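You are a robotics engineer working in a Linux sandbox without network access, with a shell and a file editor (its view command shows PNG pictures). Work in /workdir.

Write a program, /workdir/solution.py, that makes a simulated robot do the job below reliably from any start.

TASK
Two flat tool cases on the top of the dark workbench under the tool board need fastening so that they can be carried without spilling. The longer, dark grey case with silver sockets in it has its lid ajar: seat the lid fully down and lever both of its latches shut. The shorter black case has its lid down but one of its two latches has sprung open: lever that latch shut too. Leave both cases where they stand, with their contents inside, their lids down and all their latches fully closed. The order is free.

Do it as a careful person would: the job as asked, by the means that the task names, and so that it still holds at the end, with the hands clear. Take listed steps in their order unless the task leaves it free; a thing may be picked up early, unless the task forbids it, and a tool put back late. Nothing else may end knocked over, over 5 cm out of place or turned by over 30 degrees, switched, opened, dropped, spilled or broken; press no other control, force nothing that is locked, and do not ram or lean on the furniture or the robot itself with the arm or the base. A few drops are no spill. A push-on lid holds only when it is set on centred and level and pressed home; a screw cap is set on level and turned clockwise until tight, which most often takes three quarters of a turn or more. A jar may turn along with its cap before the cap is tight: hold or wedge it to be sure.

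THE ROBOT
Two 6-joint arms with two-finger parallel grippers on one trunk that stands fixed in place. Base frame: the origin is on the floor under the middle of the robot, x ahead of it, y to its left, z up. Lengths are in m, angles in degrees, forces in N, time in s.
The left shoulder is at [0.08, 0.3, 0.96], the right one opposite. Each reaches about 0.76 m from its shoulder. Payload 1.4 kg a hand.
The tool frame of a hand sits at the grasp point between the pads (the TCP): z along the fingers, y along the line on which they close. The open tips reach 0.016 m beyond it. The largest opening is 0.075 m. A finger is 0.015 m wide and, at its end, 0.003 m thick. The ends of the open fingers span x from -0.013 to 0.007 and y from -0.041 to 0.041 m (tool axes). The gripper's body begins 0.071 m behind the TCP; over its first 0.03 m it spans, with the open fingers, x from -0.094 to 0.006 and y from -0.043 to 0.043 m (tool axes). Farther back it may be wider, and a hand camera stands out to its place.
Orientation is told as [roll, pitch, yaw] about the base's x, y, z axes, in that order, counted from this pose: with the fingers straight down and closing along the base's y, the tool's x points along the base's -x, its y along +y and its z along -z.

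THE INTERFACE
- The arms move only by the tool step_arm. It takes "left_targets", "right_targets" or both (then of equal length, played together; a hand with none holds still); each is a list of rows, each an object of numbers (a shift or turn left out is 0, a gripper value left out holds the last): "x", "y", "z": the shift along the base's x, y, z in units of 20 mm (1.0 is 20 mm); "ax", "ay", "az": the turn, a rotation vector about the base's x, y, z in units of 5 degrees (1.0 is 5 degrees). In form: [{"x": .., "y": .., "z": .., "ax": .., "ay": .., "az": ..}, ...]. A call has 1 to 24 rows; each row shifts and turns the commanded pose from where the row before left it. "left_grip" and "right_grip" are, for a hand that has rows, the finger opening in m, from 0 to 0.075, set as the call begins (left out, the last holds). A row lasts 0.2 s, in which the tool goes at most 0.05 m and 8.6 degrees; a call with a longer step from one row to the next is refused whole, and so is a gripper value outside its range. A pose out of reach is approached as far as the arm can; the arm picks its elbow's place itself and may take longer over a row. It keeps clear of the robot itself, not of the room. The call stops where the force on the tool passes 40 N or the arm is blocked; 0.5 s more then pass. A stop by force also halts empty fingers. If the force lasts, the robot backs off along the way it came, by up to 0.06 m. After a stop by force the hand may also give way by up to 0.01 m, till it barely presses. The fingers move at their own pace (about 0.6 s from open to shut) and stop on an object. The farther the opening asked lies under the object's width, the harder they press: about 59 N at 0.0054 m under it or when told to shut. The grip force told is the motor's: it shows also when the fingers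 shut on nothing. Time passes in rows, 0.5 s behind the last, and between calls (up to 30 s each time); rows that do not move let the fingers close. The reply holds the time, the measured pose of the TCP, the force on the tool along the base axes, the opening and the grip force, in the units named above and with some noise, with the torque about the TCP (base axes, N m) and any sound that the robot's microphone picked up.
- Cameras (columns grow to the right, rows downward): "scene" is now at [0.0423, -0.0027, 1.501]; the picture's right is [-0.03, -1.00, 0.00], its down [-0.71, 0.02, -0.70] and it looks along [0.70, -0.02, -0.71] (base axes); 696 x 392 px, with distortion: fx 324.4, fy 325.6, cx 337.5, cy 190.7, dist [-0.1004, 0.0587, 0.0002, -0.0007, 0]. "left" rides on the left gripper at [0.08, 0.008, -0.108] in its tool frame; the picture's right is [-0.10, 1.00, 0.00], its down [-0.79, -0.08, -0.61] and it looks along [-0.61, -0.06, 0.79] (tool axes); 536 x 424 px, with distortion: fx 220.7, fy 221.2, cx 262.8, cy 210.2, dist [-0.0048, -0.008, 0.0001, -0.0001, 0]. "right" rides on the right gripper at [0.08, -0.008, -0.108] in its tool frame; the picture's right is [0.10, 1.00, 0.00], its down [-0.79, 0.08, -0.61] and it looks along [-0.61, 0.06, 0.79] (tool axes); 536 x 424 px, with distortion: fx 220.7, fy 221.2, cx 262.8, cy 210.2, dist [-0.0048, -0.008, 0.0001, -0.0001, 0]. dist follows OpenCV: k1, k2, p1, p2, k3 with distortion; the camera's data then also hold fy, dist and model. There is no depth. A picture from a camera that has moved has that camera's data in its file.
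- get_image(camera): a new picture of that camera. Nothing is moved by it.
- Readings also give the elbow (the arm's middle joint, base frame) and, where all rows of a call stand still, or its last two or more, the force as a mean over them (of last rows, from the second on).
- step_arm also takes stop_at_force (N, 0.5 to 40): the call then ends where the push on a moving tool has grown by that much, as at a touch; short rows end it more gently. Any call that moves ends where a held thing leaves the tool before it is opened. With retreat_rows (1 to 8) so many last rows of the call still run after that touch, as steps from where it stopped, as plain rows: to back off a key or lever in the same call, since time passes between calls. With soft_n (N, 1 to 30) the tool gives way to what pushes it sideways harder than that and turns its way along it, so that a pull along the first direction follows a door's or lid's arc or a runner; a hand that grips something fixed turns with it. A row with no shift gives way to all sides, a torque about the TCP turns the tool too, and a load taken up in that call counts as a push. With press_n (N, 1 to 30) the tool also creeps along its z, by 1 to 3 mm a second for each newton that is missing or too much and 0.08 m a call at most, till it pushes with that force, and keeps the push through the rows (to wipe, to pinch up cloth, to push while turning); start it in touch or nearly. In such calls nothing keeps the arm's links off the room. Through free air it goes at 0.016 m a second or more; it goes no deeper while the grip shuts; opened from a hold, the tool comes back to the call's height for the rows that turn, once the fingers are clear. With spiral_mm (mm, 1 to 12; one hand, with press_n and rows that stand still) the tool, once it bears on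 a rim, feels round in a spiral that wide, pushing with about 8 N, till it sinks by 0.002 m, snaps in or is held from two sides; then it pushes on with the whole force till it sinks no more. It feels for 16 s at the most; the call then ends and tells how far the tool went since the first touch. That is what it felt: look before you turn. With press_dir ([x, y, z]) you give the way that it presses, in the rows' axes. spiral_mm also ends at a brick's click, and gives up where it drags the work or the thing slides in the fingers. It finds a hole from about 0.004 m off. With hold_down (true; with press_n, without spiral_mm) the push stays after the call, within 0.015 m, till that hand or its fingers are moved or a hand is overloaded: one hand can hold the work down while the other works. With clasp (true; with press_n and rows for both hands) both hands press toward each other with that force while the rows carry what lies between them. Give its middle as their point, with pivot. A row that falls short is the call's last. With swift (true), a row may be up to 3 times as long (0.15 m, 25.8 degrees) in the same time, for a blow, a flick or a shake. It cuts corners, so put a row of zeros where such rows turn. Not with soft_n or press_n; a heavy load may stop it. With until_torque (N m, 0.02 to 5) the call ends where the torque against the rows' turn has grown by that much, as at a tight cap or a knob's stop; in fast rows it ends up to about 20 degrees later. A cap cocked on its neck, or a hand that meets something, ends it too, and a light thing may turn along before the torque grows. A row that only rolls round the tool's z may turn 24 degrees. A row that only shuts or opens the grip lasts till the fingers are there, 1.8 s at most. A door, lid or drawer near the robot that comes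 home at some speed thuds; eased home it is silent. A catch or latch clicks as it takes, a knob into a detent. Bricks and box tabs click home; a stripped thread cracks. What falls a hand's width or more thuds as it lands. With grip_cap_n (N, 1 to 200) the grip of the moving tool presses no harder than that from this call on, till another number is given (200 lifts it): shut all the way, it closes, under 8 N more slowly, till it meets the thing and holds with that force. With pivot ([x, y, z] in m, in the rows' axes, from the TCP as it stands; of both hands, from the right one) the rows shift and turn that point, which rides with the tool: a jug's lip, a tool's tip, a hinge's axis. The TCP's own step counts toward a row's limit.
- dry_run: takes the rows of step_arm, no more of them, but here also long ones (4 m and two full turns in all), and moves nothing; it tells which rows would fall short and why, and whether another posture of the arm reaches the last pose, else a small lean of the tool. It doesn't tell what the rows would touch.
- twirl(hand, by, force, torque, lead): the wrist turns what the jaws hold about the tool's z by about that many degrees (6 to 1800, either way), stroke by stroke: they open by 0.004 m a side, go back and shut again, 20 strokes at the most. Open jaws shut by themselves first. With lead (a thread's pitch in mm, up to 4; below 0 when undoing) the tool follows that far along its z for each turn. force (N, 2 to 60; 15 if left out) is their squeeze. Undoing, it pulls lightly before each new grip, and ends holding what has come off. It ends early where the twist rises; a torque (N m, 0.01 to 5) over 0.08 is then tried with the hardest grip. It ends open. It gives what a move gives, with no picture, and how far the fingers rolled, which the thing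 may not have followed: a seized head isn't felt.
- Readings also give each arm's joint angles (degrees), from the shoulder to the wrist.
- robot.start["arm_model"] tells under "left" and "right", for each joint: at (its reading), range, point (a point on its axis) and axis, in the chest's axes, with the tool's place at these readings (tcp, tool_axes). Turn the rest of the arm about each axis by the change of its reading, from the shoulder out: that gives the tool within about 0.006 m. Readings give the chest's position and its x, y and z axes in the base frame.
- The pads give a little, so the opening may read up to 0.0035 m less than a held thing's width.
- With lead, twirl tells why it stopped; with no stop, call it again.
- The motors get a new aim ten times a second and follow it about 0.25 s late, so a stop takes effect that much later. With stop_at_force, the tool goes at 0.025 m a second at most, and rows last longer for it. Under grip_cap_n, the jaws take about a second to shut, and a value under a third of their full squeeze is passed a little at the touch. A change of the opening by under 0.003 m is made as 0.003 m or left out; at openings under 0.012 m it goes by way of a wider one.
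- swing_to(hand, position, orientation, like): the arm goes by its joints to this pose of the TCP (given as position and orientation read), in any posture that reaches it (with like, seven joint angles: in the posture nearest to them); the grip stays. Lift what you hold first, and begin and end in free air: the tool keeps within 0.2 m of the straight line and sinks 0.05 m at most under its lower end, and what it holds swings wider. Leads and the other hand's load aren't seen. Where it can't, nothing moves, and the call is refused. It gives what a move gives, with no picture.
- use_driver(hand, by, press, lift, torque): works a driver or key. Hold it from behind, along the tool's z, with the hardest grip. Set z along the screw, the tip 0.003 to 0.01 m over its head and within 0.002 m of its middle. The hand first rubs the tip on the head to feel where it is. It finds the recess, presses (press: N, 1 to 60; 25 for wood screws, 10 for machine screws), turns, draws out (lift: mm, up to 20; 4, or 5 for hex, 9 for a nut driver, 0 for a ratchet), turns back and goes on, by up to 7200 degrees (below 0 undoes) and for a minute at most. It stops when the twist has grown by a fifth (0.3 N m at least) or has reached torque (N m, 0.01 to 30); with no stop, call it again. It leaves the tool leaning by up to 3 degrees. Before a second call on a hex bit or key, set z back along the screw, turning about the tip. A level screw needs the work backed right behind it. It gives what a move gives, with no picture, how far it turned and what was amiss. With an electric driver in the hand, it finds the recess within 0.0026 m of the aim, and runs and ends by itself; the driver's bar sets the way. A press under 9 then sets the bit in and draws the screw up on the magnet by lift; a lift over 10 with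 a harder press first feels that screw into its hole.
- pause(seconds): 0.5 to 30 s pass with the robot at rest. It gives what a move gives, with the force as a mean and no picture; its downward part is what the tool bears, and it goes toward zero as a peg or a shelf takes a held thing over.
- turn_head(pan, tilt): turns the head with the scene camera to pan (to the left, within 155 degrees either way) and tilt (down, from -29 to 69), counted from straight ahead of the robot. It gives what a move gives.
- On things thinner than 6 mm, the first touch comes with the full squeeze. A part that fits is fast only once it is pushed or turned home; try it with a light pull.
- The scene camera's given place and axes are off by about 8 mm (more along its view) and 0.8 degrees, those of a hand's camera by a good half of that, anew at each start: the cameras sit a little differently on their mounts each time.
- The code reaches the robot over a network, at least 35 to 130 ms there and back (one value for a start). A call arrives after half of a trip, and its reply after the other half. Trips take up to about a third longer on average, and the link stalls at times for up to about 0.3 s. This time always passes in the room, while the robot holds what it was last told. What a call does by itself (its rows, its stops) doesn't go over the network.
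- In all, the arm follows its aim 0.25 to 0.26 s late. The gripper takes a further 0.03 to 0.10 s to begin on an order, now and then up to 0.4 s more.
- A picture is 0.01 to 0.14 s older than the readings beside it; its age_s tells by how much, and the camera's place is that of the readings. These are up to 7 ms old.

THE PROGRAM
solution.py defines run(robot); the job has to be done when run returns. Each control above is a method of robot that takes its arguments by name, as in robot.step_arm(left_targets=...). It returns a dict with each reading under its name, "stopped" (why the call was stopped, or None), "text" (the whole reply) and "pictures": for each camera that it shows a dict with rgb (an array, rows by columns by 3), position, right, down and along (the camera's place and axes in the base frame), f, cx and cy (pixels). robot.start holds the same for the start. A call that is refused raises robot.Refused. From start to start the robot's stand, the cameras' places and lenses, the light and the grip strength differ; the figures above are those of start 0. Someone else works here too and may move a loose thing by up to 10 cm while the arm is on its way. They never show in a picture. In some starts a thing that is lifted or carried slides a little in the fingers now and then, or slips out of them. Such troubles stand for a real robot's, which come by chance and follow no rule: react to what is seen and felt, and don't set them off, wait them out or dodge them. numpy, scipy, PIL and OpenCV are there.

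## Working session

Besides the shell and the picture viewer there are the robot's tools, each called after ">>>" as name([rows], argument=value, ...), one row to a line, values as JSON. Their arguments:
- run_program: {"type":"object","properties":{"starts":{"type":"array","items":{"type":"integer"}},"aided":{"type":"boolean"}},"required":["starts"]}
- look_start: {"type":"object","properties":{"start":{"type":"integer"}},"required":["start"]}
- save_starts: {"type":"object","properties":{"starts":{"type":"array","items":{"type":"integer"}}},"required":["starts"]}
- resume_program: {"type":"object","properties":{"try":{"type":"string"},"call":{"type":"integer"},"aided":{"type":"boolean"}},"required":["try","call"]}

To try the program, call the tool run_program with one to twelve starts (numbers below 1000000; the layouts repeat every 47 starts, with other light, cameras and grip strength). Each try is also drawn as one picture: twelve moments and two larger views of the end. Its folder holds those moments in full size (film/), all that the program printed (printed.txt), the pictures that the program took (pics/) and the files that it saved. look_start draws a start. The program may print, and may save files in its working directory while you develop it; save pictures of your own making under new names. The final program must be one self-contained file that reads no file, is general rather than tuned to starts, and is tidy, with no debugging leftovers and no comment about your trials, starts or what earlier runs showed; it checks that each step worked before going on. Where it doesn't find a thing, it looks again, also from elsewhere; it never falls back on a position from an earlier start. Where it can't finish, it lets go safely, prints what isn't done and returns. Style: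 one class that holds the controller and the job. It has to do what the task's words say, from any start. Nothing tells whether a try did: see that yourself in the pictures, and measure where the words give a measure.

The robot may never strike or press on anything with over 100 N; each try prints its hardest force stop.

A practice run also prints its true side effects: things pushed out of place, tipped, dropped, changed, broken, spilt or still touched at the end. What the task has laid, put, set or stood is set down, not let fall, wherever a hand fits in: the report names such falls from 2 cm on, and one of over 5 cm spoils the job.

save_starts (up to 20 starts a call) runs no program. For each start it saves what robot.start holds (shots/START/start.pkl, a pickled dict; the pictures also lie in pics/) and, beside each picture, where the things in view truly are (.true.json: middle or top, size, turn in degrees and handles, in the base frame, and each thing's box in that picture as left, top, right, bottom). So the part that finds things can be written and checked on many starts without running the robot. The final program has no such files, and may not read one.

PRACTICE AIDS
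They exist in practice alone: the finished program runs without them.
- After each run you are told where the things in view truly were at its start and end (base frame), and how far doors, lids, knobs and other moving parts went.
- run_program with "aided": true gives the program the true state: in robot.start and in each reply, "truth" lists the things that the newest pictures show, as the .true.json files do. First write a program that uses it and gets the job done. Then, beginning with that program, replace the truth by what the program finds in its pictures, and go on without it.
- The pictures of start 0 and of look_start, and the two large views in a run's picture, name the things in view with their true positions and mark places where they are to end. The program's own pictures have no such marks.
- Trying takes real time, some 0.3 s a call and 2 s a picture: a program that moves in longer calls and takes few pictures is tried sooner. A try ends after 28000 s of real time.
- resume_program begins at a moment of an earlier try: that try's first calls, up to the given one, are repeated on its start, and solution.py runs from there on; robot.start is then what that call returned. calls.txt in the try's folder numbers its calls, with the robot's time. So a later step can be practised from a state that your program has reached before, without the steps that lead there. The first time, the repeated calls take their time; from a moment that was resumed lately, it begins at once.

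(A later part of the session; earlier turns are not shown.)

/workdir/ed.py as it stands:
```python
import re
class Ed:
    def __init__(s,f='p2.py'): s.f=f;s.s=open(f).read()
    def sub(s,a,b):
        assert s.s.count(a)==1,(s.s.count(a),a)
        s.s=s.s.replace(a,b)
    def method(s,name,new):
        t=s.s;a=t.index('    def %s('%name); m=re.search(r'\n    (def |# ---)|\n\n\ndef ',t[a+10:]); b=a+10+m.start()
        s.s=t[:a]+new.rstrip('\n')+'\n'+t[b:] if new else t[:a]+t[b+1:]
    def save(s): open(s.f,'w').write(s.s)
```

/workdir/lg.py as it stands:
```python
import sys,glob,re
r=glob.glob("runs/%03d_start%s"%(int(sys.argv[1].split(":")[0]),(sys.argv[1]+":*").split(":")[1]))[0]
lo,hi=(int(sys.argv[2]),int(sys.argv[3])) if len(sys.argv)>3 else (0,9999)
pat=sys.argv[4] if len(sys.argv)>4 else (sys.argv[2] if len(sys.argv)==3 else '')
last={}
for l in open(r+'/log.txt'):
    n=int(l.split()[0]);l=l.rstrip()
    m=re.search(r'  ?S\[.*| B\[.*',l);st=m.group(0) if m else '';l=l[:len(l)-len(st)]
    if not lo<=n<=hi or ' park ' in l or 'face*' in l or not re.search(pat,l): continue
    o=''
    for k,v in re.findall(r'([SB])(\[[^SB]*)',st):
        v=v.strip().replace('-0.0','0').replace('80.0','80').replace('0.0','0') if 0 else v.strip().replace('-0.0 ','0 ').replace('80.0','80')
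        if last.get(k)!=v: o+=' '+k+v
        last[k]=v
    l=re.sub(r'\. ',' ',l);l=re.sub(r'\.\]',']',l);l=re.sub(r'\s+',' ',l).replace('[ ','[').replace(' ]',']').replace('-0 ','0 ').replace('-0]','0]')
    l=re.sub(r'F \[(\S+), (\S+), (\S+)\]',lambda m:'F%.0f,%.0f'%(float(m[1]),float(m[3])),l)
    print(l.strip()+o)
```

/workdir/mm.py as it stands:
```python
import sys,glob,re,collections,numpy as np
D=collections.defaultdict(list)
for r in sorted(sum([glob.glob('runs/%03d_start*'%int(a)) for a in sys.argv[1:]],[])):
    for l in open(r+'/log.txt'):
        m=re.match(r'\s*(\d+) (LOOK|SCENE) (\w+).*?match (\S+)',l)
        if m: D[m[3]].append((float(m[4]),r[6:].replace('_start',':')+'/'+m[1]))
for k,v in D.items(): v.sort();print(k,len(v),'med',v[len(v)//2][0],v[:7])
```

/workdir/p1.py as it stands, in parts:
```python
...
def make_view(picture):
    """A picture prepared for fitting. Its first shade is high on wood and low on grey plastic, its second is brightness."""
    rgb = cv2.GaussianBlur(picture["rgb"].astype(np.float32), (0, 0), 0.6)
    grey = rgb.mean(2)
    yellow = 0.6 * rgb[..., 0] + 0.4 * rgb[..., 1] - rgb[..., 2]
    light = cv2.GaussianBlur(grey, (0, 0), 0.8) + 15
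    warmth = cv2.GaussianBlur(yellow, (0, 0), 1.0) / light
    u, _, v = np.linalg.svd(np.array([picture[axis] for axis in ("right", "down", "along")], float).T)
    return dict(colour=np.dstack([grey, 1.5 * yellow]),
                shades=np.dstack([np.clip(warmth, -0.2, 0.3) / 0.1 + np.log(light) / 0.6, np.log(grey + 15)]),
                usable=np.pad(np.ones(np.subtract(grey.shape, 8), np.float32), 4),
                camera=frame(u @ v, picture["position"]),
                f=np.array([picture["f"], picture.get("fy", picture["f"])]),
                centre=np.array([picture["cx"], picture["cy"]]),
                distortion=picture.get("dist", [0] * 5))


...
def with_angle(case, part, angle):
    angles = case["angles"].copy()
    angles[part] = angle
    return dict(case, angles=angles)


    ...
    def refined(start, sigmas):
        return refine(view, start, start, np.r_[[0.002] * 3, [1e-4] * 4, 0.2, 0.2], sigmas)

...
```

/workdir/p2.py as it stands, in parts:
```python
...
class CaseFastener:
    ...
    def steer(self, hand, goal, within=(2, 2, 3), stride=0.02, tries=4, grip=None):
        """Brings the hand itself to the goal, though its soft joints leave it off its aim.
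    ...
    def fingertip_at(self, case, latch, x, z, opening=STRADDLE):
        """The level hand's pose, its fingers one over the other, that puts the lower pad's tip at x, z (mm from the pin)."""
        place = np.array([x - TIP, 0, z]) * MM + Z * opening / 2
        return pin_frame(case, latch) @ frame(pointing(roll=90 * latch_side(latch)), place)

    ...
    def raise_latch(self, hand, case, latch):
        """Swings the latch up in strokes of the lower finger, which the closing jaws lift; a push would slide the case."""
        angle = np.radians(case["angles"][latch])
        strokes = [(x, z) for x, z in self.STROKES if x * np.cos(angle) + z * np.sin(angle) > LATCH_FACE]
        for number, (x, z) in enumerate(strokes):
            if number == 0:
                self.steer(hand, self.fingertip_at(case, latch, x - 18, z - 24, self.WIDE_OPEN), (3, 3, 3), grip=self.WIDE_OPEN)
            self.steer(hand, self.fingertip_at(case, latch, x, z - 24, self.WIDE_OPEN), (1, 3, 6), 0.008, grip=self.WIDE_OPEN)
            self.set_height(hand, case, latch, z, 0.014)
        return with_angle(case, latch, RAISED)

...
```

```bash
cd /workdir; python lg.py 41:31 0 240 'LOOK|pinch|lever|put_back|let_go|clearly' | cut -c1-220 | head -90; python pin.py 41; python mm.py 41
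```

```text
9 LOOK face match 0.72 moved [-11.9 -5 12.7 -5 -2.2 -0.7] angles [29.7 80 80] S[29.7 80 80]0 0 t0 B[0 80 0.0]0 0 t2
21 LOOK face match 0.69 moved [-1.1 -1.6 2.9 -4.4 -2.4 -0.4] angles [0.2 80 80] S[0 80 80]4 2 t0
27 LOOK face match 0.73 moved [1.4 -0.7 9.4 -3.5 -2.9 1.5] angles [0.2 80 80]
30 LOOK look_at_latch match 0.73 moved [-5 7.4 -5.8 -0.4 0.6 -1.2] angles [0.2 80 80] tip [-56.4 -9.5 -4.4]
47 LOOK come_before match 0.62 moved [1.8 1.2 -0.1 0.4 0.6 -0.6] angles [0.2 17.5 80] tip [-9.1 -1.2 -8.2] S[0 13.0 80]7 3 t0
53 LOOK straddle match 0.63 moved [-0.3 0.5 -0.6 0.1 0 -0.1] angles [0.2 17.5 80] tip [0.2 -0.8 -6.7]
54 pinch l [1.5 -0.4 -5.2] p17 e [-2 1 17] [-1 -2 0] F3,2 T0.21 w49.3 S[0 13.0 80]8 3 t0
55 pinch l [1 0.3 -5.5] p17 e [-2 2 14] [-1 -2 0] F-1,2 T0.07 w44.1 S[0 13.0 80]7 3 t0
56 pinch* l [1.3 0.8 -5.8] p17 e [-4 2 14] [-1 -2 0] F-6,3 T0.15 w44.1
57 pinch* l [1.9 0.7 -6] p17 e [-7 2 13] [-1 -2 0] F-10,2 T0.26 w44.1 S[0 13.0 80]8 3 t0
58 pinch* l [2.2 0.9 -6] p17 e [-8 2 13] [-1 -2 1] F-12,2 T0.33 w44.1
59 pinch* l [3 1 -5.9] p17 e [-9 2 13] [-1 -2 1] F-13,2 T0.32 w44.1 S[0 13.0 80]9 3 t0
60 pinch l [4.6 1.1 -4.2] p16 e [-6 2 10] [-1 -1 1] F-6,1 T-0.02 w32.3 S[0 15.0 80]13 6 t0
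61 lever l [4.1 -2.7 -2.8] p-1 e [19 -6 124] [-11 -23 0] F-1,1 T-0.26 w31.7 BLOCKED S[0 1.8 80]13 7 t0
62 lever l [4.5 -4.3 -3.2] p-5 e [19 -6 125] [-9 -22 2] F-3,-0 T-0.24 w31.7 heard: click BLOCKED S[0 0 80]14 9 t0
63 lever l [4.2 -4.7 -4.1] p-4 e [-1 0 11] [0 -1 0] F2,4 T0.15 w31.7 S[0 0.0 80]14 8 t1
64 let_go l [3.5 -4.3 -11.6] p-3 e [-1 1 17] [0 -2 0] F-1,3 T0.08 w59.6 S[0 0.0 80]14 8 t0
65 let_go* l [-23.7 -5.3 -39] p-6 e [5 -3 -11] [1 1 -1] F6,-1 T-0.10 w59.8
70 LOOK face match 0.53 moved [-4.5 3.2 -3.4 1.2 2.1 0.7] angles [-0.2 0 80]
73 LOOK look_at_latch match 0.59 moved [2 0.6 0.3 0.1 -2.7 -0.1] angles [-0.2 0 80] tip [-60.1 1 -6]
88 LOOK come_before match 0.50 moved [3.6 -1.8 -1 -0.1 -0.8 0.2] angles [-0.2 0 16.5] tip [-11.4 1.9 -6.5] S[0 0.0 14.1]15 12 t0
94 LOOK straddle match 0.54 moved [1.2 -1.2 -1.2 -0.4 0 0] angles [-0.2 0 16.5] tip [1.2 1.2 -6.4]
95 pinch r [-0.7 0.1 -3.1] p17 e [-8 -3 21] [2 -2 -1] F-3,3 T0.27 w52.9 S[0 0.0 14.1]15 11 t0
96 pinch r [-1.2 0.4 -3] p17 e [-7 -3 16] [1 -2 -1] F-4,2 T0.12 w43.7 S[0 0.0 14.1]14 11 t0
97 pinch* r [-0.8 0 -3.1] p17 e [-10 -3 16] [2 -2 -2] F-7,1 T0.35 w43.7
98 pinch* r [0.5 -0.2 -2.9] p17 e [-13 -3 16] [2 -2 -2] F-12,2 T0.31 w43.7 S[0 0.0 14.1]15 12 t1
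99 let_go r [-0.6 -0.2 -1.3] p18 e [-17 -3 25] [2 -4 -2] F-0,0 T0.14 w59.6 right hand out of reach, approached as far as the arm can: row 1 (row S[0 0.0 14.1]14 12 t1
100 let_go* r [-12.5 0.9 -5.5] p21 e [16 -1 -6] [1 -2 1] F6,2 T-0.04 w59.6 S[0 0.0 14.1]13 4 t0
103 LOOK look_at_latch match 0.53 moved [-7.5 2.2 2.2 0.2 0.2 -1.8] angles [-0.2 0 10.3] tip [-20.4 -3.4 -18.2]
108 LOOK come_before match 0.52 moved [1.3 0.2 -1.7 0.1 0.1 0.2] angles [-0.2 0 17] tip [-13.1 -0.3 -2.7]
116 LOOK straddle match 0.55 moved [1.7 -1.6 -0.6 -0.1 -0.1 -0.2] angles [-0.2 0 17] tip [-0.9 1.5 -6.8]
118 LOOK straddle match 0.58 moved [-0.3 -0.6 -0.2 -0.1 0.1 0.2] angles [-0.2 0 17] tip [2.4 1.2 -7.2]
119 pinch r [-1.9 -1.3 -6.6] p20 e [6 -3 17] [3 -4 0] F-2,6 T0.08 w56.5 S[0 0.0 14.1]13 5 t0
120 pinch r [-3 -0.5 -6.8] p20 e [8 -2 11] [3 -4 0] F-2,4 T0.07 w44.1 S[0 0.0 14.1]13 4 t0
121 pinch* r [-2.6 -0.8 -7.2] p20 e [4 -2 11] [3 -4 0] F-10,4 T0.13 w44.1
122 pinch* r [-1.3 -1.1 -6.9] p20 e [1 -2 11] [3 -4 -1] F-13,4 T0.18 w44.1
123 pinch* r [-0.1 -0.9 -6.8] p20 e [-1 -1 11] [3 -4 -1] F-14,4 T0.25 w44.1 S[0 0.0 14.1]13 5 t0
124 pinch* r [0.9 -1.2 -6.4] p20 e [-4 -1 11] [4 -4 -2] F-14,2 T0.38 w43.9
125 let_go r [1 -1.2 -6.3] p21 e [-7 -2 18] [4 -5 -2] F-15,3 T0.45 w59.0 S[0 0.0 14.1]13 6 t0
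126 let_go* r [-7.9 2.2 -7.8] p22 e [11 -2 16] [3 -6 1] F6,4 T-0.10 w59.4 S[0 0.0 14.1]13 4 t0
129 LOOK look_at_latch FAILED
131 let_go r [-18.4 3 -42.9] p-1 e [13 3 -28] [-1 1 0] F-3,-2 T-0.04 w59.8
132 let_go* r [-43.1 3.2 -46.8] p-1 e [19 3 -32] [-1 2 0] F2,-2 T0.01 w59.8
137 LOOK face match 0.76 moved [1.2 -4.9 1.7 -4 -5.4 1.7] angles [-0.2 3.6 7.1]
142 LOOK face match 0.61 moved [3.5 13.2 -2.5 1.5 -4.3 0.6] angles [0 3.6 3.3]
145 LOOK look_at_latch match 0.61 moved [-5.7 -8.5 -0.1 -0.3 2.9 -1] angles [0 3.6 9.5] tip [-50.5 5 -12.3]
149 LOOK come_before match 0.51 moved [2.2 -0.9 -0.9 0 -0.3 0.2] angles [0 3.6 17.1] tip [-12.4 1.4 -5.5]
157 LOOK straddle match 0.53 moved [0.7 -0.3 -1 -0.3 0 -0.1] angles [0 3.6 17.1] tip [1.9 -0.6 -7.7]
158 pinch r [-2 -3 -7.1] p20 e [7 -4 17] [3 -5 0] F-3,6 T0.03 w56.5
159 pinch r [-2.7 -2.6 -6.8] p20 e [8 -3 11] [2 -4 0] F-2,5 T0.04 w44.1
160 pinch* r [-2.4 -2.9 -7.1] p20 e [5 -3 11] [2 -4 0] F-9,4 T0.17 w44.1
161 pinch* r [-1.4 -2.9 -7.3] p20 e [2 -3 11] [3 -4 0] F-12,4 T0.26 w44.1
162 pinch* r [0.1 -2.5 -6.3] p20 e [-1 -2 12] [3 -4 -1] F-14,3 T0.28 w43.9 S[0 0.0 14.1]13 5 t0
163 pinch* r [1.1 -2.7 -6.3] p20 e [-4 -2 11] [3 -4 -2] F-16,3 T0.35 w43.9
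164 pinch r [2.5 -1.7 -5.3] p19 e [0 -1 7] [2 -4 -2] F-10,4 T0.15 w31.9 S[0 0.0 20.9]14 11 t0
165 lever r [8.8 1.5 -4.2] p2 e [22 11 120] [14 -22 1] F-5,1 T0.01 w31.7 BLOCKED S[0 0.0 4.8]18 16 t0
166 lever r [9.4 2.9 -4.3] p-2 e [11 9 127] [17 -20 -1] F-2,2 T0.01 w31.7 heard: click BLOCKED S[0 0.0 0.6]19 16 t0
167 lever r [9.6 2.7 -5] p-2 e [0 0 11] [0 -1 0] F3,4 T0.20 w31.7 S[0 0.0 0.6]18 16 t1
168 let_go r [8.6 2.7 -10.1] p0 e [-1 -1 20] [1 -2 0] F-0,-0 T-0.05 w59.6 S[0 0.0 0.0]19 17 t0
169 let_go* r [-20 6 -34] p-4 e [3 1 -5] [-1 1 0] F1,-1 T-0.08 w59.6
174 LOOK face match 0.76 moved [1 -9.1 1.2 -4.1 -2.6 1.2] angles [0.3 2.4 -1.8]
179 LOOK face match 0.62 moved [6.6 5.1 -4.3 0.1 -5.4 1.5] angles [0 80 2.2]
185 LOOK face match 0.65 moved [2.7 4.7 -3 0.9 -3.4 1.5] angles [0.3 80 2.2]
188 LOOK look_at_latch match 0.59 moved [-7.1 -5.7 1.3 -1.1 -1 -1] angles [0.3 80 2.2] tip [-51.3 3.1 -6.1]
204 LOOK come_before match 0.55 moved [1.8 2 -2.3 -0.7 -1.5 -3] angles [0.3 5.3 2.2] tip [-12.4 -3.5 -4.3] B[0 12.3 0.0]6 -2 t2
213 LOOK straddle match 0.51 moved [1.1 -1.3 -0.8 0 -0.7 0.1] angles [0.3 5.3 2.2] tip [0.5 2.2 -5.8]
214 pinch r [-2.1 2 -6.7] p22 e [-5 3 20] [1 -6 -1] F-6,5 T0.11 w60.3 B[0 12.3 0.0]7 -2 t2
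215 pinch r [-4.6 2 -7.4] p20 e [-4 3 12] [1 -4 0] F-2,3 T0.08 w44.1 B[0 12.3 0.0]6 -2 t2
216 pinch* r [-2.5 2.3 -6.8] p21 e [-6 4 12] [1 -5 0] F-11,4 T0.19 w44.1
217 pinch* r [0.7 3 -5.4] p21 e [-7 4 13] [1 -5 0] F-8,2 T0.04 w44.1 B[0 12.3 0.0]9 -3 t3
218 pinch* r [2.5 3.4 -4.6] p21 e [-9 5 13] [1 -5 0] F-10,1 T0.30 w43.9 B[0 12.3 0.0]11 -4 t2
219 pinch* r [4.3 4 -4] p21 e [-9 5 14] [1 -5 0] F-11,1 T0.23 w43.9 B[0 12.3 0.0]13 -3 t2
220 pinch r [5.2 3.4 -3.7] p20 e [-6 5 9] [-1 -5 0] F-6,2 T0.01 w31.9 B[0 18.0 0.0]17 2 t2
221 lever r [6.4 6.7 1.3] p6 e [13 6 131] [7 -25 0] F-1,2 T-0.12 w31.5 BLOCKED B[0 8.2 0.0]18 4 t0
222 lever r [9.5 6.4 -2.6] p0 e [23 7 144] [8 -24 -1] F-3,0 T-0.10 w31.5 BLOCKED B[0 1.0 0.0]19 4 t1
223 lever r [11.9 7.5 -1.2] p-3 e [25 10 146] [9 -24 0] F-3,-1 T-0.14 w31.7 heard: click BLOCKED B[0 0 0.0]21 5 t1
224 lever r [11.4 7.8 -1.8] p-2 e [0 0 11] [0 -1 0] F1,2 T-0.12 w31.7 B[0 0 0.0]21 4 t1
225 let_go r [10.5 8.2 -10.4] p-1 e [0 0 16] [0 -2 0] F1,3 T0.13 w59.4 B[0 0.0 0.0]19 3 t3
226 let_go* r [-20.7 8.3 -31.4] p-4 e [4 1 -8] [0 1 0] F4,-0 T-0.10 w59.6
231 LOOK face match 0.59 moved [-2.6 3.1 -0.1 0.6 -5.3 1.6] angles [0 5.6 3.1]
041:18 B1r p12.5 y  2 r  1 lo 1.9 up -4.9 w31.9 a16>17 | p-3 y2 r1 lo1 up3 a3.4 x3 | p-9 y2 r-0 lo3 up8 a-0.0 x5* |
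041:25 B1r p11.8 y  3 r  1 lo 1.8 up -4.6 w31.9 a15>16 | p-5 y4 r0 lo-0 up2 a3.5 x2 | p-9 y3 r1 lo1 up6 a-0.0 x4* |
041:26 B1r p12.1 y  3 r  0 lo 3.0 up -3.7 w32.0 a13>18 | p-1 y3 r1 lo3 up3 a14.3 x-1 | p-9 y3 r1 lo7 up12 a0.0 x4* |
041:28 B1r p12.0 y  2 r  1 lo 3.7 up -3.0 w32.0 a11>18 | p-3 y1 r1 lo4 up5 a3.0 x0 | p-8 y1 r-1 lo7 up11 a-0.0 x2* |
041:29 B1r p11.9 y  2 r  1 lo 1.5 up -5.0 w31.6 a14>15 | p-4 y1 r1 lo-0 up2 a-0.0 x2* |
041:30 B1r p11.7 y  2 r  1 lo 1.7 up -4.6 w31.5 a17>17 | p-5 y3 r1 lo-3 up-1 a0.1 x1* |
041:31 B1r p12.3 y  3 r  1 lo 5.2 up -1.5 w31.9 a12>18 | p-2 y3 r1 lo6 up8 a8.2 x1 | p-9 y2 r1 lo9 up14 a1.0 x2 | p-11 y2 r1 lo12 up18 a-0.0 x4* |
041:32 B1r p11.9 y  2 r  1 lo 2.0 up -4.6 w32.2 a13>13 | p-5 y2 r1 lo1 up3 a-0.0 x3* |
041:18 S1l p13.2 y  1 r -1 lo 2.7 up -4.7 w32.1 a13>17 | p-5 y0 r-0 lo1 up4 a0.7 x-2* |
041:25 S1l p12.2 y  1 r -1 lo 2.8 up -4.1 w32.4 a13>12 | p-5 y0 r0 lo-0 up2 a-0.0 x3* |
041:26 S1l p11.6 y  1 r -1 lo 2.6 up -3.9 w32.2 a12>14 | p-6 y-0 r-0 lo-1 up3 a0.1 x-1* |
041:28 S1l p13.4 y  1 r -1 lo 3.2 up -4.5 w32.8 a14>13 | p-4 y0 r0 lo-1 up1 a0.6 x2* |
041:29 S1l p13.2 y  0 r -0 lo 3.5 up -4.0 w32.8 a15>14 | p-5 y0 r0 lo0 up3 a3.0 x2 | p-8 y1 r0 lo1 up5 a-0.0 x3* |
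041:30 S1l p 8.7 y  1 r  0 lo 3.7 up -1.2 w31.9 a13>14 | p-8 y0 r1 lo-4 up0 a-0.0 x1* |
041:31 S1l p13.9 y  1 r -1 lo 4.6 up -3.2 w32.3 a13>15 | p-4 y-0 r0 lo4 up6 a1.8 x0 | p-7 y0 r0 lo5 up9 a-0.0 x1* |
041:32 S1l p11.1 y  0 r -0 lo 3.6 up -2.7 w32.8 a11>11 | p-7 y-1 r1 lo0 up4 a1.0 x0 | p-10 y-0 r1 lo1 up7 a-0.0 x0* |
041:18 S2r p13.1 y -0 r -1 lo 4.1 up -3.1 w32.0 a14>17 | p-5 y1 r0 lo-1 up2 a1.5 x1 | p-8 y0 r0 lo-1 up4 a-0.0 x0* |
041:25 S2r p13.5 y -1 r -1 lo 2.9 up -4.5 w31.6 a14>17 | p-4 y-0 r-0 lo-2 up1 a0.0 x0* |
041:26 S2r p13.7 y -1 r -1 lo 6.4 up -1.3 w32.3 a16>18 | p-4 y0 r0 lo3 up6 a3.7 x-2 | p-7 y0 r0 lo3 up7 a0.2 x-2* |
041:28 S2r p12.0 y -1 r -1 lo 2.4 up -4.4 w32.8 a14>14 | p-6 y1 r0 lo-1 up2 a3.2 x1 | p-9 y0 r1 lo-2 up3 a0.0 x1* |
041:29 S2r p13.4 y -0 r -0 lo 3.1 up -4.3 w31.9 a16>17 | p-5 y-0 r-0 lo-3 up0 a0.0 x1* |
041:30 S2r p14.3 y -1 r -0 lo 3.7 up -4.3 w32.3 a18>19 | p-3 y-0 r0 lo-2 up-0 a1.0 x0 | p-8 y-0 r1 lo-3 up1 a0.0 x0* |
041:31 S2r p17.1 y -3 r -2 lo 2.5 up -7.0 w31.9 a14>21 | p-0 y-3 r-0 lo9 up9 a4.8 x5 | p-5 y-3 r-0 lo9 up12 a0.6 x5* |
041:32 S2r p13.2 y -1 r -1 lo 1.8 up -5.4 w31.9 a17>17 | p-5 y-0 r0 lo-3 up-0 a-0.0 x0* |
socket 50 med 0.55 [(0.48, '41:18/5'), (0.48, '41:18/7'), (0.52, '41:18/61'), (0.52, '41:25/102'), (0.52, '41:31/135'), (0.53, '41:25/5'), (0.53, '41:25/61')]
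bit 32 med 0.62 [(0.53, '41:25/112'), (0.56, '41:25/107'), (0.58, '41:25/6'), (0.59, '41:18/152'), (0.59, '41:29/107'), (0.6, '41:29/112'), (0.6, '41:30/111')]
face 66 med 0.69 [(0.53, '41:31/70'), (0.54, '41:32/64'), (0.59, '41:31/231'), (0.61, '41:26/165'), (0.61, '41:30/23'), (0.61, '41:31/142'), (0.62, '41:30/158')]
look_at_latch 26 med 0.7 [(0.53, '41:31/103'), (0.59, '41:31/188'), (0.59, '41:31/73'), (0.61, '41:26/125'), (0.61, '41:31/145'), (0.65, '41:25/118'), (0.67, '41:30/121')]
come_before 26 med 0.58 [(0.5, '41:31/88'), (0.51, '41:31/149'), (0.52, '41:31/108'), (0.53, '41:26/142'), (0.54, '41:26/88'), (0.54, '41:32/83'), (0.55, '41:30/48')]
straddle 28 med 0.58 [(0.51, '41:31/213'), (0.53, '41:31/157'), (0.53, '41:32/91'), (0.54, '41:31/94'), (0.55, '41:26/96'), (0.55, '41:30/91'), (0.55, '41:31/116')]
```

```bash
cd /workdir; cat dev.py; cat lg.py; cat lk.py; ls; ls tries | tail -20
```

```text
import pickle as _pk, time as _time
np.set_printoptions(precision=1, suppress=True, linewidth=200, legacy='1.25')
class Dev(CaseFastener):
    known = {}
    lines = []
    count = 0
    def log(s, *a):
        s.lines.append(' '.join(str(x) for x in a)); open('log.txt', 'a').write(s.lines[-1] + '\n')
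    def state(s):
        o = ''
        for n, k in (('socket set case', 'S'), ('bit case', 'B')):
            T = s.known
            if n + ' lid' not in T: continue
            o += ' ' + k + '[' + ' '.join('%.1f' % T[n + m]['now'] if n + m in T else '-' for m in (' lid', ' left latch', ' right latch')) + ']'
            o += ' '.join('%d' % round(1000 * (T[n + m]['pivot'][0] - s.first.setdefault(n + m, T[n + m]['pivot'][0]))) for m in (' left latch', ' right latch') if n + m in T)
            if n in T: o += ' t%s' % T[n]['tilt']
        return o
    first = {}
    def call(s, control, **k):
        r = super().call(control, **k); s.count += 1
        t = r.get('truth')
        if t: s.known.update({a['name']: a for a in (t['things'] if isinstance(t, dict) else t)})
        if control == 'get_image': s.picture = r['pictures'][k['camera']]
        return r
    def move(s, hand, *aims, **k):
        import sys
        f = sys._getframe(1); who = f.f_code.co_name
        if who in ('steer', 'shift'): who = f.f_back.f_code.co_name + '*'
        try: return super().move(hand, *aims, **k)
        finally:
            aim = aims[-1]; d = difference(s.pose(hand), aim) * np.repeat([1000, 57.3], 3)
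            tip = s.fingertip(hand, *s.job) if getattr(s, 'job', None) else s.pose(hand)[:3, 3] * 1000
            extra = [l for l in s.now['text'].split('\n') if not l.startswith(('left_', 'right_', 'left joints', 'right joints', 'time', 'chest', 'head', 'stops so'))]
            extra = ['BLOCKED' if 'blocked' in l else l[:70] for l in extra]
            _pk.dump(dict(n=s.count, who=who, hand=hand, aim=aim, pose=s.pose(hand), now={a: b for a, b in s.now.items() if a not in ('pictures', 'truth', 'text')}), open('moves.pkl', 'ab'))
            s.log('%3d %-12s' % (s.count, who), hand[0], tip, 'p%.0f' % np.degrees(np.arcsin(s.pose(hand)[2, 2])), 'e', d[:3].round(), d[3:].round(), 'F', s.now[hand + '_contact_force'], 'T%.2f' % s.now[hand + '_torque'][1], 'w%.1f' % (1000 * s.opening(hand)), *extra, s.state())
    def fingertip_at(s, case, latch, *a):
        s.job = (case, latch); return super().fingertip_at(case, latch, *a)
    def park(s, hand):
        s.job = None; super().park(hand)
    def hand_view(s, hand):
        s.last_view = v = super().hand_view(hand); return v
    def look(s, hand, case, reach, parts=()):
        import sys
        who = sys._getframe(1).f_code.co_name; out = None; t0 = _time.process_time()
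        try:
            out = super().look(hand, case, reach, parts); return out
        finally:
            strip = lambda c: c and {**c, 'edges': None, 'neighbours': [{**n, 'edges': None, 'neighbours': ()} for n in c.get('neighbours', ())]}
            if hand in s.mount:
                _pk.dump(dict(picture=s.picture, camera=s.last_view['camera'], tool=s.pose(hand), opening=s.opening(hand), prior=strip(case), reach=reach, parts=parts, out=strip(out), known=dict(s.known), hand=hand), open('look_%03d_%s.pkl' % (s.count, who), 'wb'))
            if out:
                if getattr(s, 'job', None): s.job = (out, s.job[1])
                s.log('%3d LOOK' % s.count, who, 'match %.2f' % out['match'], 'moved', difference(out['pose'], case['pose']) * np.repeat([1000, 57.3], 3), 'angles', out['angles'], *(('tip', s.fingertip(hand, *s.job)) if getattr(s, 'job', None) else ()), s.state())
            else: s.log('%3d LOOK' % s.count, who, 'FAILED')
    def locate(s, name):
        c = super().locate(name); s.log('%3d SCENE' % s.count, name, 'match %.2f %.2f' % (c['match'], c['contrast']), c['pose'][:3, 3] * 1000, '%.1f' % heading(c)); return c


def run(robot):
    Dev(robot).run()
import sys,glob,re
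r=glob.glob("runs/%03d_start%s"%(int(sys.argv[1].split(":")[0]),(sys.argv[1]+":*").split(":")[1]))[0]
lo,hi=(int(sys.argv[2]),int(sys.argv[3])) if len(sys.argv)>3 else (0,9999)
pat=sys.argv[4] if len(sys.argv)>4 else (sys.argv[2] if len(sys.argv)==3 else '')
last={}
for l in open(r+'/log.txt'):
    n=int(l.split()[0]);l=l.rstrip()
    m=re.search(r'  ?S\[.*| B\[.*',l);st=m.group(0) if m else '';l=l[:len(l)-len(st)]
    if not lo<=n<=hi or ' park ' in l or 'face*' in l or not re.search(pat,l): continue
    o=''
    for k,v in re.findall(r'([SB])(\[[^SB]*)',st):
        v=v.strip().replace('-0.0','0').replace('80.0','80').replace('0.0','0') if 0 else v.strip().replace('-0.0 ','0 ').replace('80.0','80')
        if last.get(k)!=v: o+=' '+k+v
        last[k]=v
    l=re.sub(r'\. ',' ',l);l=re.sub(r'\.\]',']',l);l=re.sub(r'\s+',' ',l).replace('[ ','[').replace(' ]',']').replace('-0 ','0 ').replace('-0]','0]')
    l=re.sub(r'F \[(\S+), (\S+), (\S+)\]',lambda m:'F%.0f,%.0f'%(float(m[1]),float(m[3])),l)
    print(l.strip()+o)
from vt2 import *
import sys
def loadlook(f):
    d=pickle.load(open(f,'rb'));v=make_view(d['picture']);v['camera']=d['camera'];mask_gripper(v,d['tool'],d['opening'])
    for k in('prior','out'):
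        if d[k]: d[k]['edges']=case_edges
    d['view']=v;d['true']=truecases(d['known'])[0 if d['prior']['length']>200 else 1]
    return d
def show(f,sc=3,size=(300,180),k=None,d=None):
    d=d or loadlook(f);k=k or d['out'] or d['prior'];v=d['view']
    pins=[pin_frame(k,l)[:3,3] for l in(1,2)];at=min(pins,key=lambda p:np.linalg.norm(p-d['tool'][:3,3]))
    if 'face' in f: at=(at+k['pose'][:3,3])/2
    a=over(d['picture']['rgb'],v,k,at,sc,size);b=over(d['picture']['rgb'],v,dict(k,edges=lambda *a:dict(point=[])),at,sc,size)
    cv2.putText(a,f.split('/')[-1],(30,40),0,.6,(0,255,255),2)
    return a,b
if __name__=='__main__':
    r=glob.glob('runs/%03d_start%s'%(int(sys.argv[1].split(':')[0]),(sys.argv[1]+':*').split(':')[1]))[0];ims=[]
    for n in sys.argv[2:]:
        f=glob.glob(r+'/look_%03d_*'%int(n))[0];ims+=show(f)
    grid(ims,2)
M.pk
base.py
dev.py
dev2.py
e1.py
e2.py
e37.py
e38.py
e39.py
e40.py
e41.py
e42.py
ed.py
exp.py
fit0.py
fits.pk
g.pk
k021.pk
kfit.py
kin.py
lg.py
lib.py
lk.py
lk2.py
mm.py
mont.py
mounts.pk
p1.py
p1_v37.py
p2.py
p2_v31.py
p2_v35.py
p2_v36.py
p2_v37.py
p2_v38.py
p2_v39.py
p2_v40.py
p2_v41.py
pics
pin.py
runs
shots
solution.py
start0
t_a.py
t_b.py
t_c.py
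t_d.py
t_e.py
t_f.py
t_g.py
t_l.py
t_s.py
t_s13.py
t_show.py
t_v.py
t_w.py
t_w2.py
t_w2b.py
t_w3.py
tab.py
v
vis.py
vt.py
vt2.pyls: cannot access 'tries': No such file or directory
```

```bash
cd /workdir; cat p1.py p2.py > solution.py; python -m pyflakes solution.py 2>&1 | head; python - <<'E'
import ast,re
src=open('solution.py').read()
t=ast.parse(src)
names=set()
for n in ast.walk(t):
    if isinstance(n,ast.FunctionDef): names.add(n.name)
    if isinstance(n,ast.Name) and isinstance(n.ctx,ast.Store): names.add(n.id)
    if isinstance(n,ast.arg): names.add(n.arg)
for n in sorted(names):
    if len(re.findall(r'\b'+n+r'\b',src))<2: print('unused',n)
print(max(len(l) for l in src.split('\n')), [i+1 for i,l in enumerate(src.split('\n')) if len(l)>125])
E
sed -n 440,452p solution.py; grep -n "open(\|truth\|pickle" solution.py
```

```text
python3.13: No module named pyflakes
unused __init__
129 [441, 694, 695]

    fits = [refined(dict(with_angle(case, latch, angle), edges=latch_edges), (2.5, 1.5, 1)) for angle in (4, 18, 32, 46, 62, 80)]
    best = max(fits, key=lambda found: found["match"] - 2 * unevenness(view, found, latch))
    angle = refined(best, (1, 0.8, 0.8))["angles"][latch]
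    return angle if angle < 55 else OPEN


# ---------------------------------------------------------------- the controller and the job

class Setback(Exception):
    """A step did not work; the hand is withdrawn and the step is tried anew."""
```

```bash
cd /workdir; cp p1.py p1_v42.py; cp p2.py p2_v42.py; python - <<'E'
from ed import *
e=Ed('p1.py')
e.sub("""    fits = [refined(dict(with_angle(case, latch, angle), edges=latch_edges), (2.5, 1.5, 1)) for angle in (4, 18, 32, 46, 62, 80)]
""","""    starts = [dict(with_angle(case, latch, angle), edges=latch_edges) for angle in (4, 18, 32, 46, 62, 80)]
    fits = [refined(start, (2.5, 1.5, 1)) for start in starts]
""")
e.sub('''    """A picture prepared for fitting. Its first shade is high on wood and low on grey plastic, its second is brightness."""''',
'''    """A picture prepared for fitting, with two shades: one high on wood and low on grey plastic, and brightness."""''')
e.save()
e=Ed()
e.sub("""        for number, (x, z) in enumerate(strokes):
            if number == 0:
                self.steer(hand, self.fingertip_at(case, latch, x - 18, z - 24, self.WIDE_OPEN), (3, 3, 3), grip=self.WIDE_OPEN)
            self.steer(hand, self.fingertip_at(case, latch, x, z - 24, self.WIDE_OPEN), (1, 3, 6), 0.008, grip=self.WIDE_OPEN)
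""","""        wide = self.WIDE_OPEN
        for number, (x, z) in enumerate(strokes):
            if number == 0:
                self.steer(hand, self.fingertip_at(case, latch, x - 18, z - 24, wide), (3, 3, 3), grip=wide)
            self.steer(hand, self.fingertip_at(case, latch, x, z - 24, wide), (1, 3, 6), 0.008, grip=wide)
""")
e.save()
E
cat p1.py p2.py > solution.py; python -c "import ast;ast.parse(open('solution.py').read())"; awk 'length>122{print FILENAME": "FNR": "length}' solution.py; diff p1.py p1_v42.py; diff p2.py p2_v42.py; md5sum solution.py
```

```text
solution.py: 169: 124
solution.py: 350: 123
solution.py: 549: 124
solution.py: 631: 123
solution.py: 667: 125
solution.py: 690: 123
solution.py: 705: 123
103c103
<     """A picture prepared for fitting, with two shades: one high on wood and low on grey plastic, and brightness."""
---
>     """A picture prepared for fitting. Its first shade is high on wood and low on grey plastic, its second is brightness."""
441,442c441
<     starts = [dict(with_angle(case, latch, angle), edges=latch_edges) for angle in (4, 18, 32, 46, 62, 80)]
<     fits = [refined(start, (2.5, 1.5, 1)) for start in starts]
---
>     fits = [refined(dict(with_angle(case, latch, angle), edges=latch_edges), (2.5, 1.5, 1)) for angle in (4, 18, 32, 46, 62, 80)]
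248d247
<         wide = self.WIDE_OPEN
251,252c250,251
<                 self.steer(hand, self.fingertip_at(case, latch, x - 18, z - 24, wide), (3, 3, 3), grip=wide)
<             self.steer(hand, self.fingertip_at(case, latch, x, z - 24, wide), (1, 3, 6), 0.008, grip=wide)
---
>                 self.steer(hand, self.fingertip_at(case, latch, x - 18, z - 24, self.WIDE_OPEN), (3, 3, 3), grip=self.WIDE_OPEN)
>             self.steer(hand, self.fingertip_at(case, latch, x, z - 24, self.WIDE_OPEN), (1, 3, 6), 0.008, grip=self.WIDE_OPEN)
c8ad693e59aa341d4af9810c00d4e4f8  solution.py
```

>>> run_program(starts=[100,101,102,103,104,105,106,107,108,109,110,111], aided=false)

```text
start 100: the program ran to its end; ended at 262 s after 156 calls; force stops 0; side effects: none; picture: runs/042_start100/film.png
truly, at the start (base frame, m): bit case left latch middle [0.614, -0.08, 1.087], turned to 80.0 degrees (shut 0.0, open 80.0); socket set case lid middle [0.696, 0.1, 1.136], turned to 29.7 degrees (shut 0.0, open 105.0); socket set case left latch middle [0.62, 0.196, 1.087], turned to 80.0 degrees (shut 0.0, open 80.0); socket set case right latch middle [0.62, 0.004, 1.087], turned to 80.0 degrees (shut 0.0, open 80.0); bit case right latch middle [0.626, -0.22, 1.105], turned to 0.0 degrees (shut 0.0, open 80.0); quarter-inch socket middle [0.664, 0.205, 1.092], turned -90.0 degrees; quarter-inch socket middle [0.664, 0.175, 1.092], turned -90.0 degrees; quarter-inch socket middle [0.664, 0.145, 1.092], turned -90.0 degrees; bit case middle [0.672, -0.15, 1.091], turned -90.0 degrees; quarter-inch socket middle [0.664, 0.115, 1.092], turned -90.0 degrees; bit case lid middle [0.673, -0.15, 1.116], turned to -0.0 degrees (shut 0.0, open 105.0); quarter-inch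 socket middle [0.664, 0.085, 1.092], turned -90.0 degrees; socket set case middle [0.682, 0.1, 1.089], turned -90.0 degrees; quarter-inch socket middle [0.664, 0.055, 1.092], turned -90.0 degrees; glove tub middle [0.75, 0.257, 0.665], turned -90.0 degrees
truly, at the end (base frame, m): bit case left latch middle [0.636, -0.074, 1.105], turned to 0.0 degrees (shut 0.0, open 80.0); socket set case lid middle [0.697, 0.1, 1.115], turned to -0.0 degrees (shut 0.0, open 105.0); socket set case left latch middle [0.646, 0.197, 1.106], turned to 0.0 degrees (shut 0.0, open 80.0); socket set case right latch middle [0.645, 0.004, 1.106], turned to 0.0 degrees (shut 0.0, open 80.0); bit case right latch middle [0.627, -0.215, 1.105], turned to 0.0 degrees (shut 0.0, open 80.0); bit case middle [0.677, -0.147, 1.091], turned -94.0 degrees; bit case lid middle [0.678, -0.148, 1.116], turned to -0.0 degrees (shut 0.0, open 105.0); socket set case middle [0.695, 0.1, 1.089], turned -90.0 degrees; patch kit case right latch middle [0.768, 0.465, 1.1], turned to 0.0 degrees (shut 0.0, open 80.0); patch kit case left latch middle [0.758, 0.539, 1.1], turned to 0.0 degrees (shut 0.0, open 80.0); bench mat middle [0.81, -0.393, 1.076], turned -89.0 degrees
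truly, parts that move: bit case left latch turns from 0 (shut) to 80 (open) degrees: 80 at the start, 0 to 80 on the way, 0 at the end; socket set case lid turns from 0 (shut) to 105 (open) degrees: 29.7 at the start, -0 to 29.7 on the way, -0 at the end; socket set case left latch turns from 0 (shut) to 80 (open) degrees: 80 at the start, 0 to 80 on the way, 0 at the end; socket set case right latch turns from 0 (shut) to 80 (open) degrees: 80 at the start, -0 to 80 on the way, 0 at the end; bit case right latch turns from 0 (shut) to 80 (open) degrees: 0 at the start, 0 to 0 on the way, 0 at the end; bit case lid turns from 0 (shut) to 105 (open) degrees: -0 at the start, -0 to -0 on the way, -0 at the end; patch kit case right latch turns from 0 (shut) to 80 (open) degrees: 0 at the start, 0 to 0 on the way, 0 at the end; patch kit case left latch turns from 0 (shut) to 80 (open) degrees: 0 at the start, 0 to 0 on the way, 0 at the end

start 101: the program ran to its end; ended at 279 s after 164 calls; force stops 0; side effects: none; picture: runs/042_start101/film.png
truly, at the start (base frame, m): bit case left latch middle [0.664, -0.13, 1.087], turned to 80.0 degrees (shut 0.0, open 80.0); socket set case lid middle [0.746, 0.05, 1.136], turned to 29.7 degrees (shut 0.0, open 105.0); socket set case left latch middle [0.67, 0.146, 1.087], turned to 80.0 degrees (shut 0.0, open 80.0); socket set case right latch middle [0.67, -0.046, 1.087], turned to 80.0 degrees (shut 0.0, open 80.0); bit case right latch middle [0.676, -0.27, 1.105], turned to 0.0 degrees (shut 0.0, open 80.0); bit case middle [0.722, -0.2, 1.091], turned -90.0 degrees; quarter-inch socket middle [0.714, 0.155, 1.092], turned -90.0 degrees; bit case lid middle [0.723, -0.2, 1.116],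 turned to -0.0 degrees (shut 0.0, open 105.0); quarter-inch socket middle [0.714, 0.125, 1.092], turned -90.0 degrees; quarter-inch socket middle [0.714, 0.095, 1.092], turned -90.0 degrees; quarter-inch socket middle [0.714, 0.065, 1.092], turned -90.0 degrees
truly, at the end (base frame, m): bit case left latch middle [0.699, -0.121, 1.105], turned to 0.0 degrees (shut 0.0, open 80.0); socket set case lid middle [0.747, 0.053, 1.115], turned to -0.0 degrees (shut 0.0, open 105.0); socket set case left latch middle [0.693, 0.149, 1.106], turned to 0.0 degrees (shut 0.0, open 80.0); socket set case right latch middle [0.696, -0.044, 1.106], turned to 0.0 degrees (shut 0.0, open 80.0); bit case right latch middle [0.68, -0.26, 1.105], turned to 0.0 degrees (shut 0.0, open 80.0); bit case middle [0.734, -0.197, 1.091], turned -98.0 degrees; bit case lid middle [0.736, -0.197, 1.117], turned to -0.0 degrees (shut 0.0, open 105.0); patch kit case right latch middle [0.818, 0.415, 1.1], turned to 0.0 degrees (shut 0.0, open 80.0)
truly, parts that move: bit case left latch turns from 0 (shut) to 80 (open) degrees: 80 at the start, 0 to 80 on the way, 0 at the end; socket set case lid turns from 0 (shut) to 105 (open) degrees: 29.7 at the start, -0 to 29.7 on the way, -0 at the end; socket set case left latch turns from 0 (shut) to 80 (open) degrees: 80 at the start, -0 to 80 on the way, 0 at the end; socket set case right latch turns from 0 (shut) to 80 (open) degrees: 80 at the start, -0 to 80 on the way, 0 at the end; bit case right latch turns from 0 (shut) to 80 (open) degrees: 0 at the start, 0 to 0 on the way, 0 at the end; bit case lid turns from 0 (shut) to 105 (open) degrees: -0 at the start, -0 to -0 on the way, -0 at the end; patch kit case right latch turns from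 0 (shut) to 80 (open) degrees: 0 at the start, 0 to 0 on the way, 0 at the end; patch kit case lid turns from 0 (shut) to 105 (open) degrees: -0 at the start, -0 to -0 on the way, -0 at the end

start 102: the program ran to its end; ended at 283 s after 167 calls; force stops 0; side effects: none; picture: runs/042_start102/film.png
truly, at the start (base frame, m): bit case left latch middle [0.614, -0.13, 1.087], turned to 80.0 degrees (shut 0.0, open 80.0); socket set case lid middle [0.696, 0.05, 1.136], turned to 29.7 degrees (shut 0.0, open 105.0); socket set case left latch middle [0.62, 0.146, 1.087], turned to 80.0 degrees (shut 0.0, open 80.0); socket set case right latch middle [0.62, -0.046, 1.087], turned to 80.0 degrees (shut 0.0, open 80.0); bit case right latch middle [0.626, -0.27, 1.105], turned to 0.0 degrees (shut 0.0, open 80.0); bit case middle [0.672, -0.2, 1.091], turned -90.0 degrees; quarter-inch socket middle [0.664, 0.155, 1.092], turned -90.0 degrees; bit case lid middle [0.673, -0.2, 1.116], turned to -0.0 degrees (shut 0.0, open 105.0); quarter-inch socket middle [0.664, 0.125, 1.092], turned -90.0 degrees; quarter-inch socket middle [0.664, 0.095, 1.092], turned -90.0 degrees; quarter-inch socket middle [0.664, 0.065, 1.092], turned -90.0 degrees; glove tub middle [0.75, 0.207, 0.665], turned -90.0 degrees; quarter-inch socket middle [0.664, 0.035, 1.092], turned -90.0 degrees; socket set case middle [0.682, 0.05, 1.089], turned -90.0 degrees; patch kit case right latch middle [0.768, 0.415, 1.1], turned to 0.0 degrees (shut 0.0, open 80.0)
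truly, at the end (base frame, m): bit case left latch middle [0.639, -0.122, 1.105], turned to 0.0 degrees (shut 0.0, open 80.0); socket set case lid middle [0.696, 0.054, 1.115], turned to 0.0 degrees (shut 0.0, open 105.0); socket set case left latch middle [0.644, 0.151, 1.106], turned to 0.0 degrees (shut 0.0, open 80.0); socket set case right latch middle [0.644, -0.042, 1.106], turned to 0.0 degrees (shut 0.0, open 80.0); bit case right latch middle [0.626, -0.262, 1.105], turned to 0.0 degrees (shut 0.0, open 80.0); bit case middle [0.677, -0.197, 1.091], turned -96.0 degrees; bit case lid middle [0.679, -0.197, 1.116], turned to -0.0 degrees (shut 0.0, open 105.0); patch kit case right latch middle [0.768, 0.415, 1.1], turned to 0.0 degrees (shut 0.0, open 80.0); patch kit case left latch middle [0.758, 0.489, 1.1], turned to 0.0 degrees (shut 0.0, open 80.0); socket set case middle [0.694, 0.054, 1.089], turned -90.0 degrees; saddle bag middle [0.73, 0.579, 1.095], turned -80.0 degrees; bench mat middle [0.81, -0.443, 1.076], turned -89.0 degrees; patch kit case middle [0.802, 0.457, 1.087], turned -82.0 degrees; patch kit case lid middle [0.804, 0.458, 1.107], turned to -0.0 degrees (shut 0.0, open 105.0)
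truly, parts that move: bit case left latch turns from 0 (shut) to 80 (open) degrees: 80 at the start, -0 to 80 on the way, 0 at the end; socket set case lid turns from 0 (shut) to 105 (open) degrees: 29.7 at the start, -0 to 29.7 on the way, 0 at the end; socket set case left latch turns from 0 (shut) to 80 (open) degrees: 80 at the start, 0 to 80 on the way, 0 at the end; socket set case right latch turns from 0 (shut) to 80 (open) degrees: 80 at the start, 0 to 80 on the way, 0 at the end; bit case right latch turns from 0 (shut) to 80 (open) degrees: 0 at the start, 0 to 0 on the way, 0 at the end; bit case lid turns from 0 (shut) to 105 (open) degrees: -0 at the start, -0 to -0 on the way, -0 at the end; patch kit case right latch turns from 0 (shut) to 80 (open) degrees: 0 at the start, 0 to 0 on the way, 0 at the end; patch kit case left latch turns from 0 (shut) to 80 (open) degrees: 0 at the start, 0 to 0 on the way, 0 at the end

start 103: the program ran to its end; ended at 274 s after 166 calls; force stops 0; side effects: none; picture: runs/042_start103/film.png
truly, at the start (base frame, m): bit case left latch middle [0.614, -0.18, 1.087], turned to 80.0 degrees (shut 0.0, open 80.0); socket set case lid middle [0.696, 0.0, 1.136], turned to 29.7 degrees (shut 0.0, open 105.0); socket set case left latch middle [0.62, 0.096, 1.087], turned to 80.0 degrees (shut 0.0, open 80.0); socket set case right latch middle [0.62, -0.096, 1.087], turned to 80.0 degrees (shut 0.0, open 80.0); bit case right latch middle [0.626, -0.32, 1.105], turned to 0.0 degrees (shut 0.0, open 80.0); bit case middle [0.672, -0.25, 1.091], turned -90.0 degrees; bit case lid middle [0.673, -0.25, 1.116], turned to -0.0 degrees (shut 0.0, open 105.0); quarter-inch socket middle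 [0.664, 0.105, 1.092], turned -90.0 degrees; quarter-inch socket middle [0.664, 0.075, 1.092], turned -90.0 degrees; quarter-inch socket middle [0.664, 0.045, 1.092], turned -90.0 degrees; quarter-inch socket middle [0.664, -0.045, 1.092], turned -90.0 degrees; patch kit case right latch middle [0.768, 0.365, 1.1], turned to 0.0 degrees (shut 0.0, open 80.0); glove tub middle [0.75, 0.157, 0.665], turned -90.0 degrees; patch kit case left latch middle [0.758, 0.439, 1.1], turned to 0.0 degrees (shut 0.0, open 80.0); quarter-inch socket middle [0.664, 0.015, 1.092], turned -90.0 degrees; quarter-inch socket middle [0.664, -0.015, 1.092], turned -90.0 degrees
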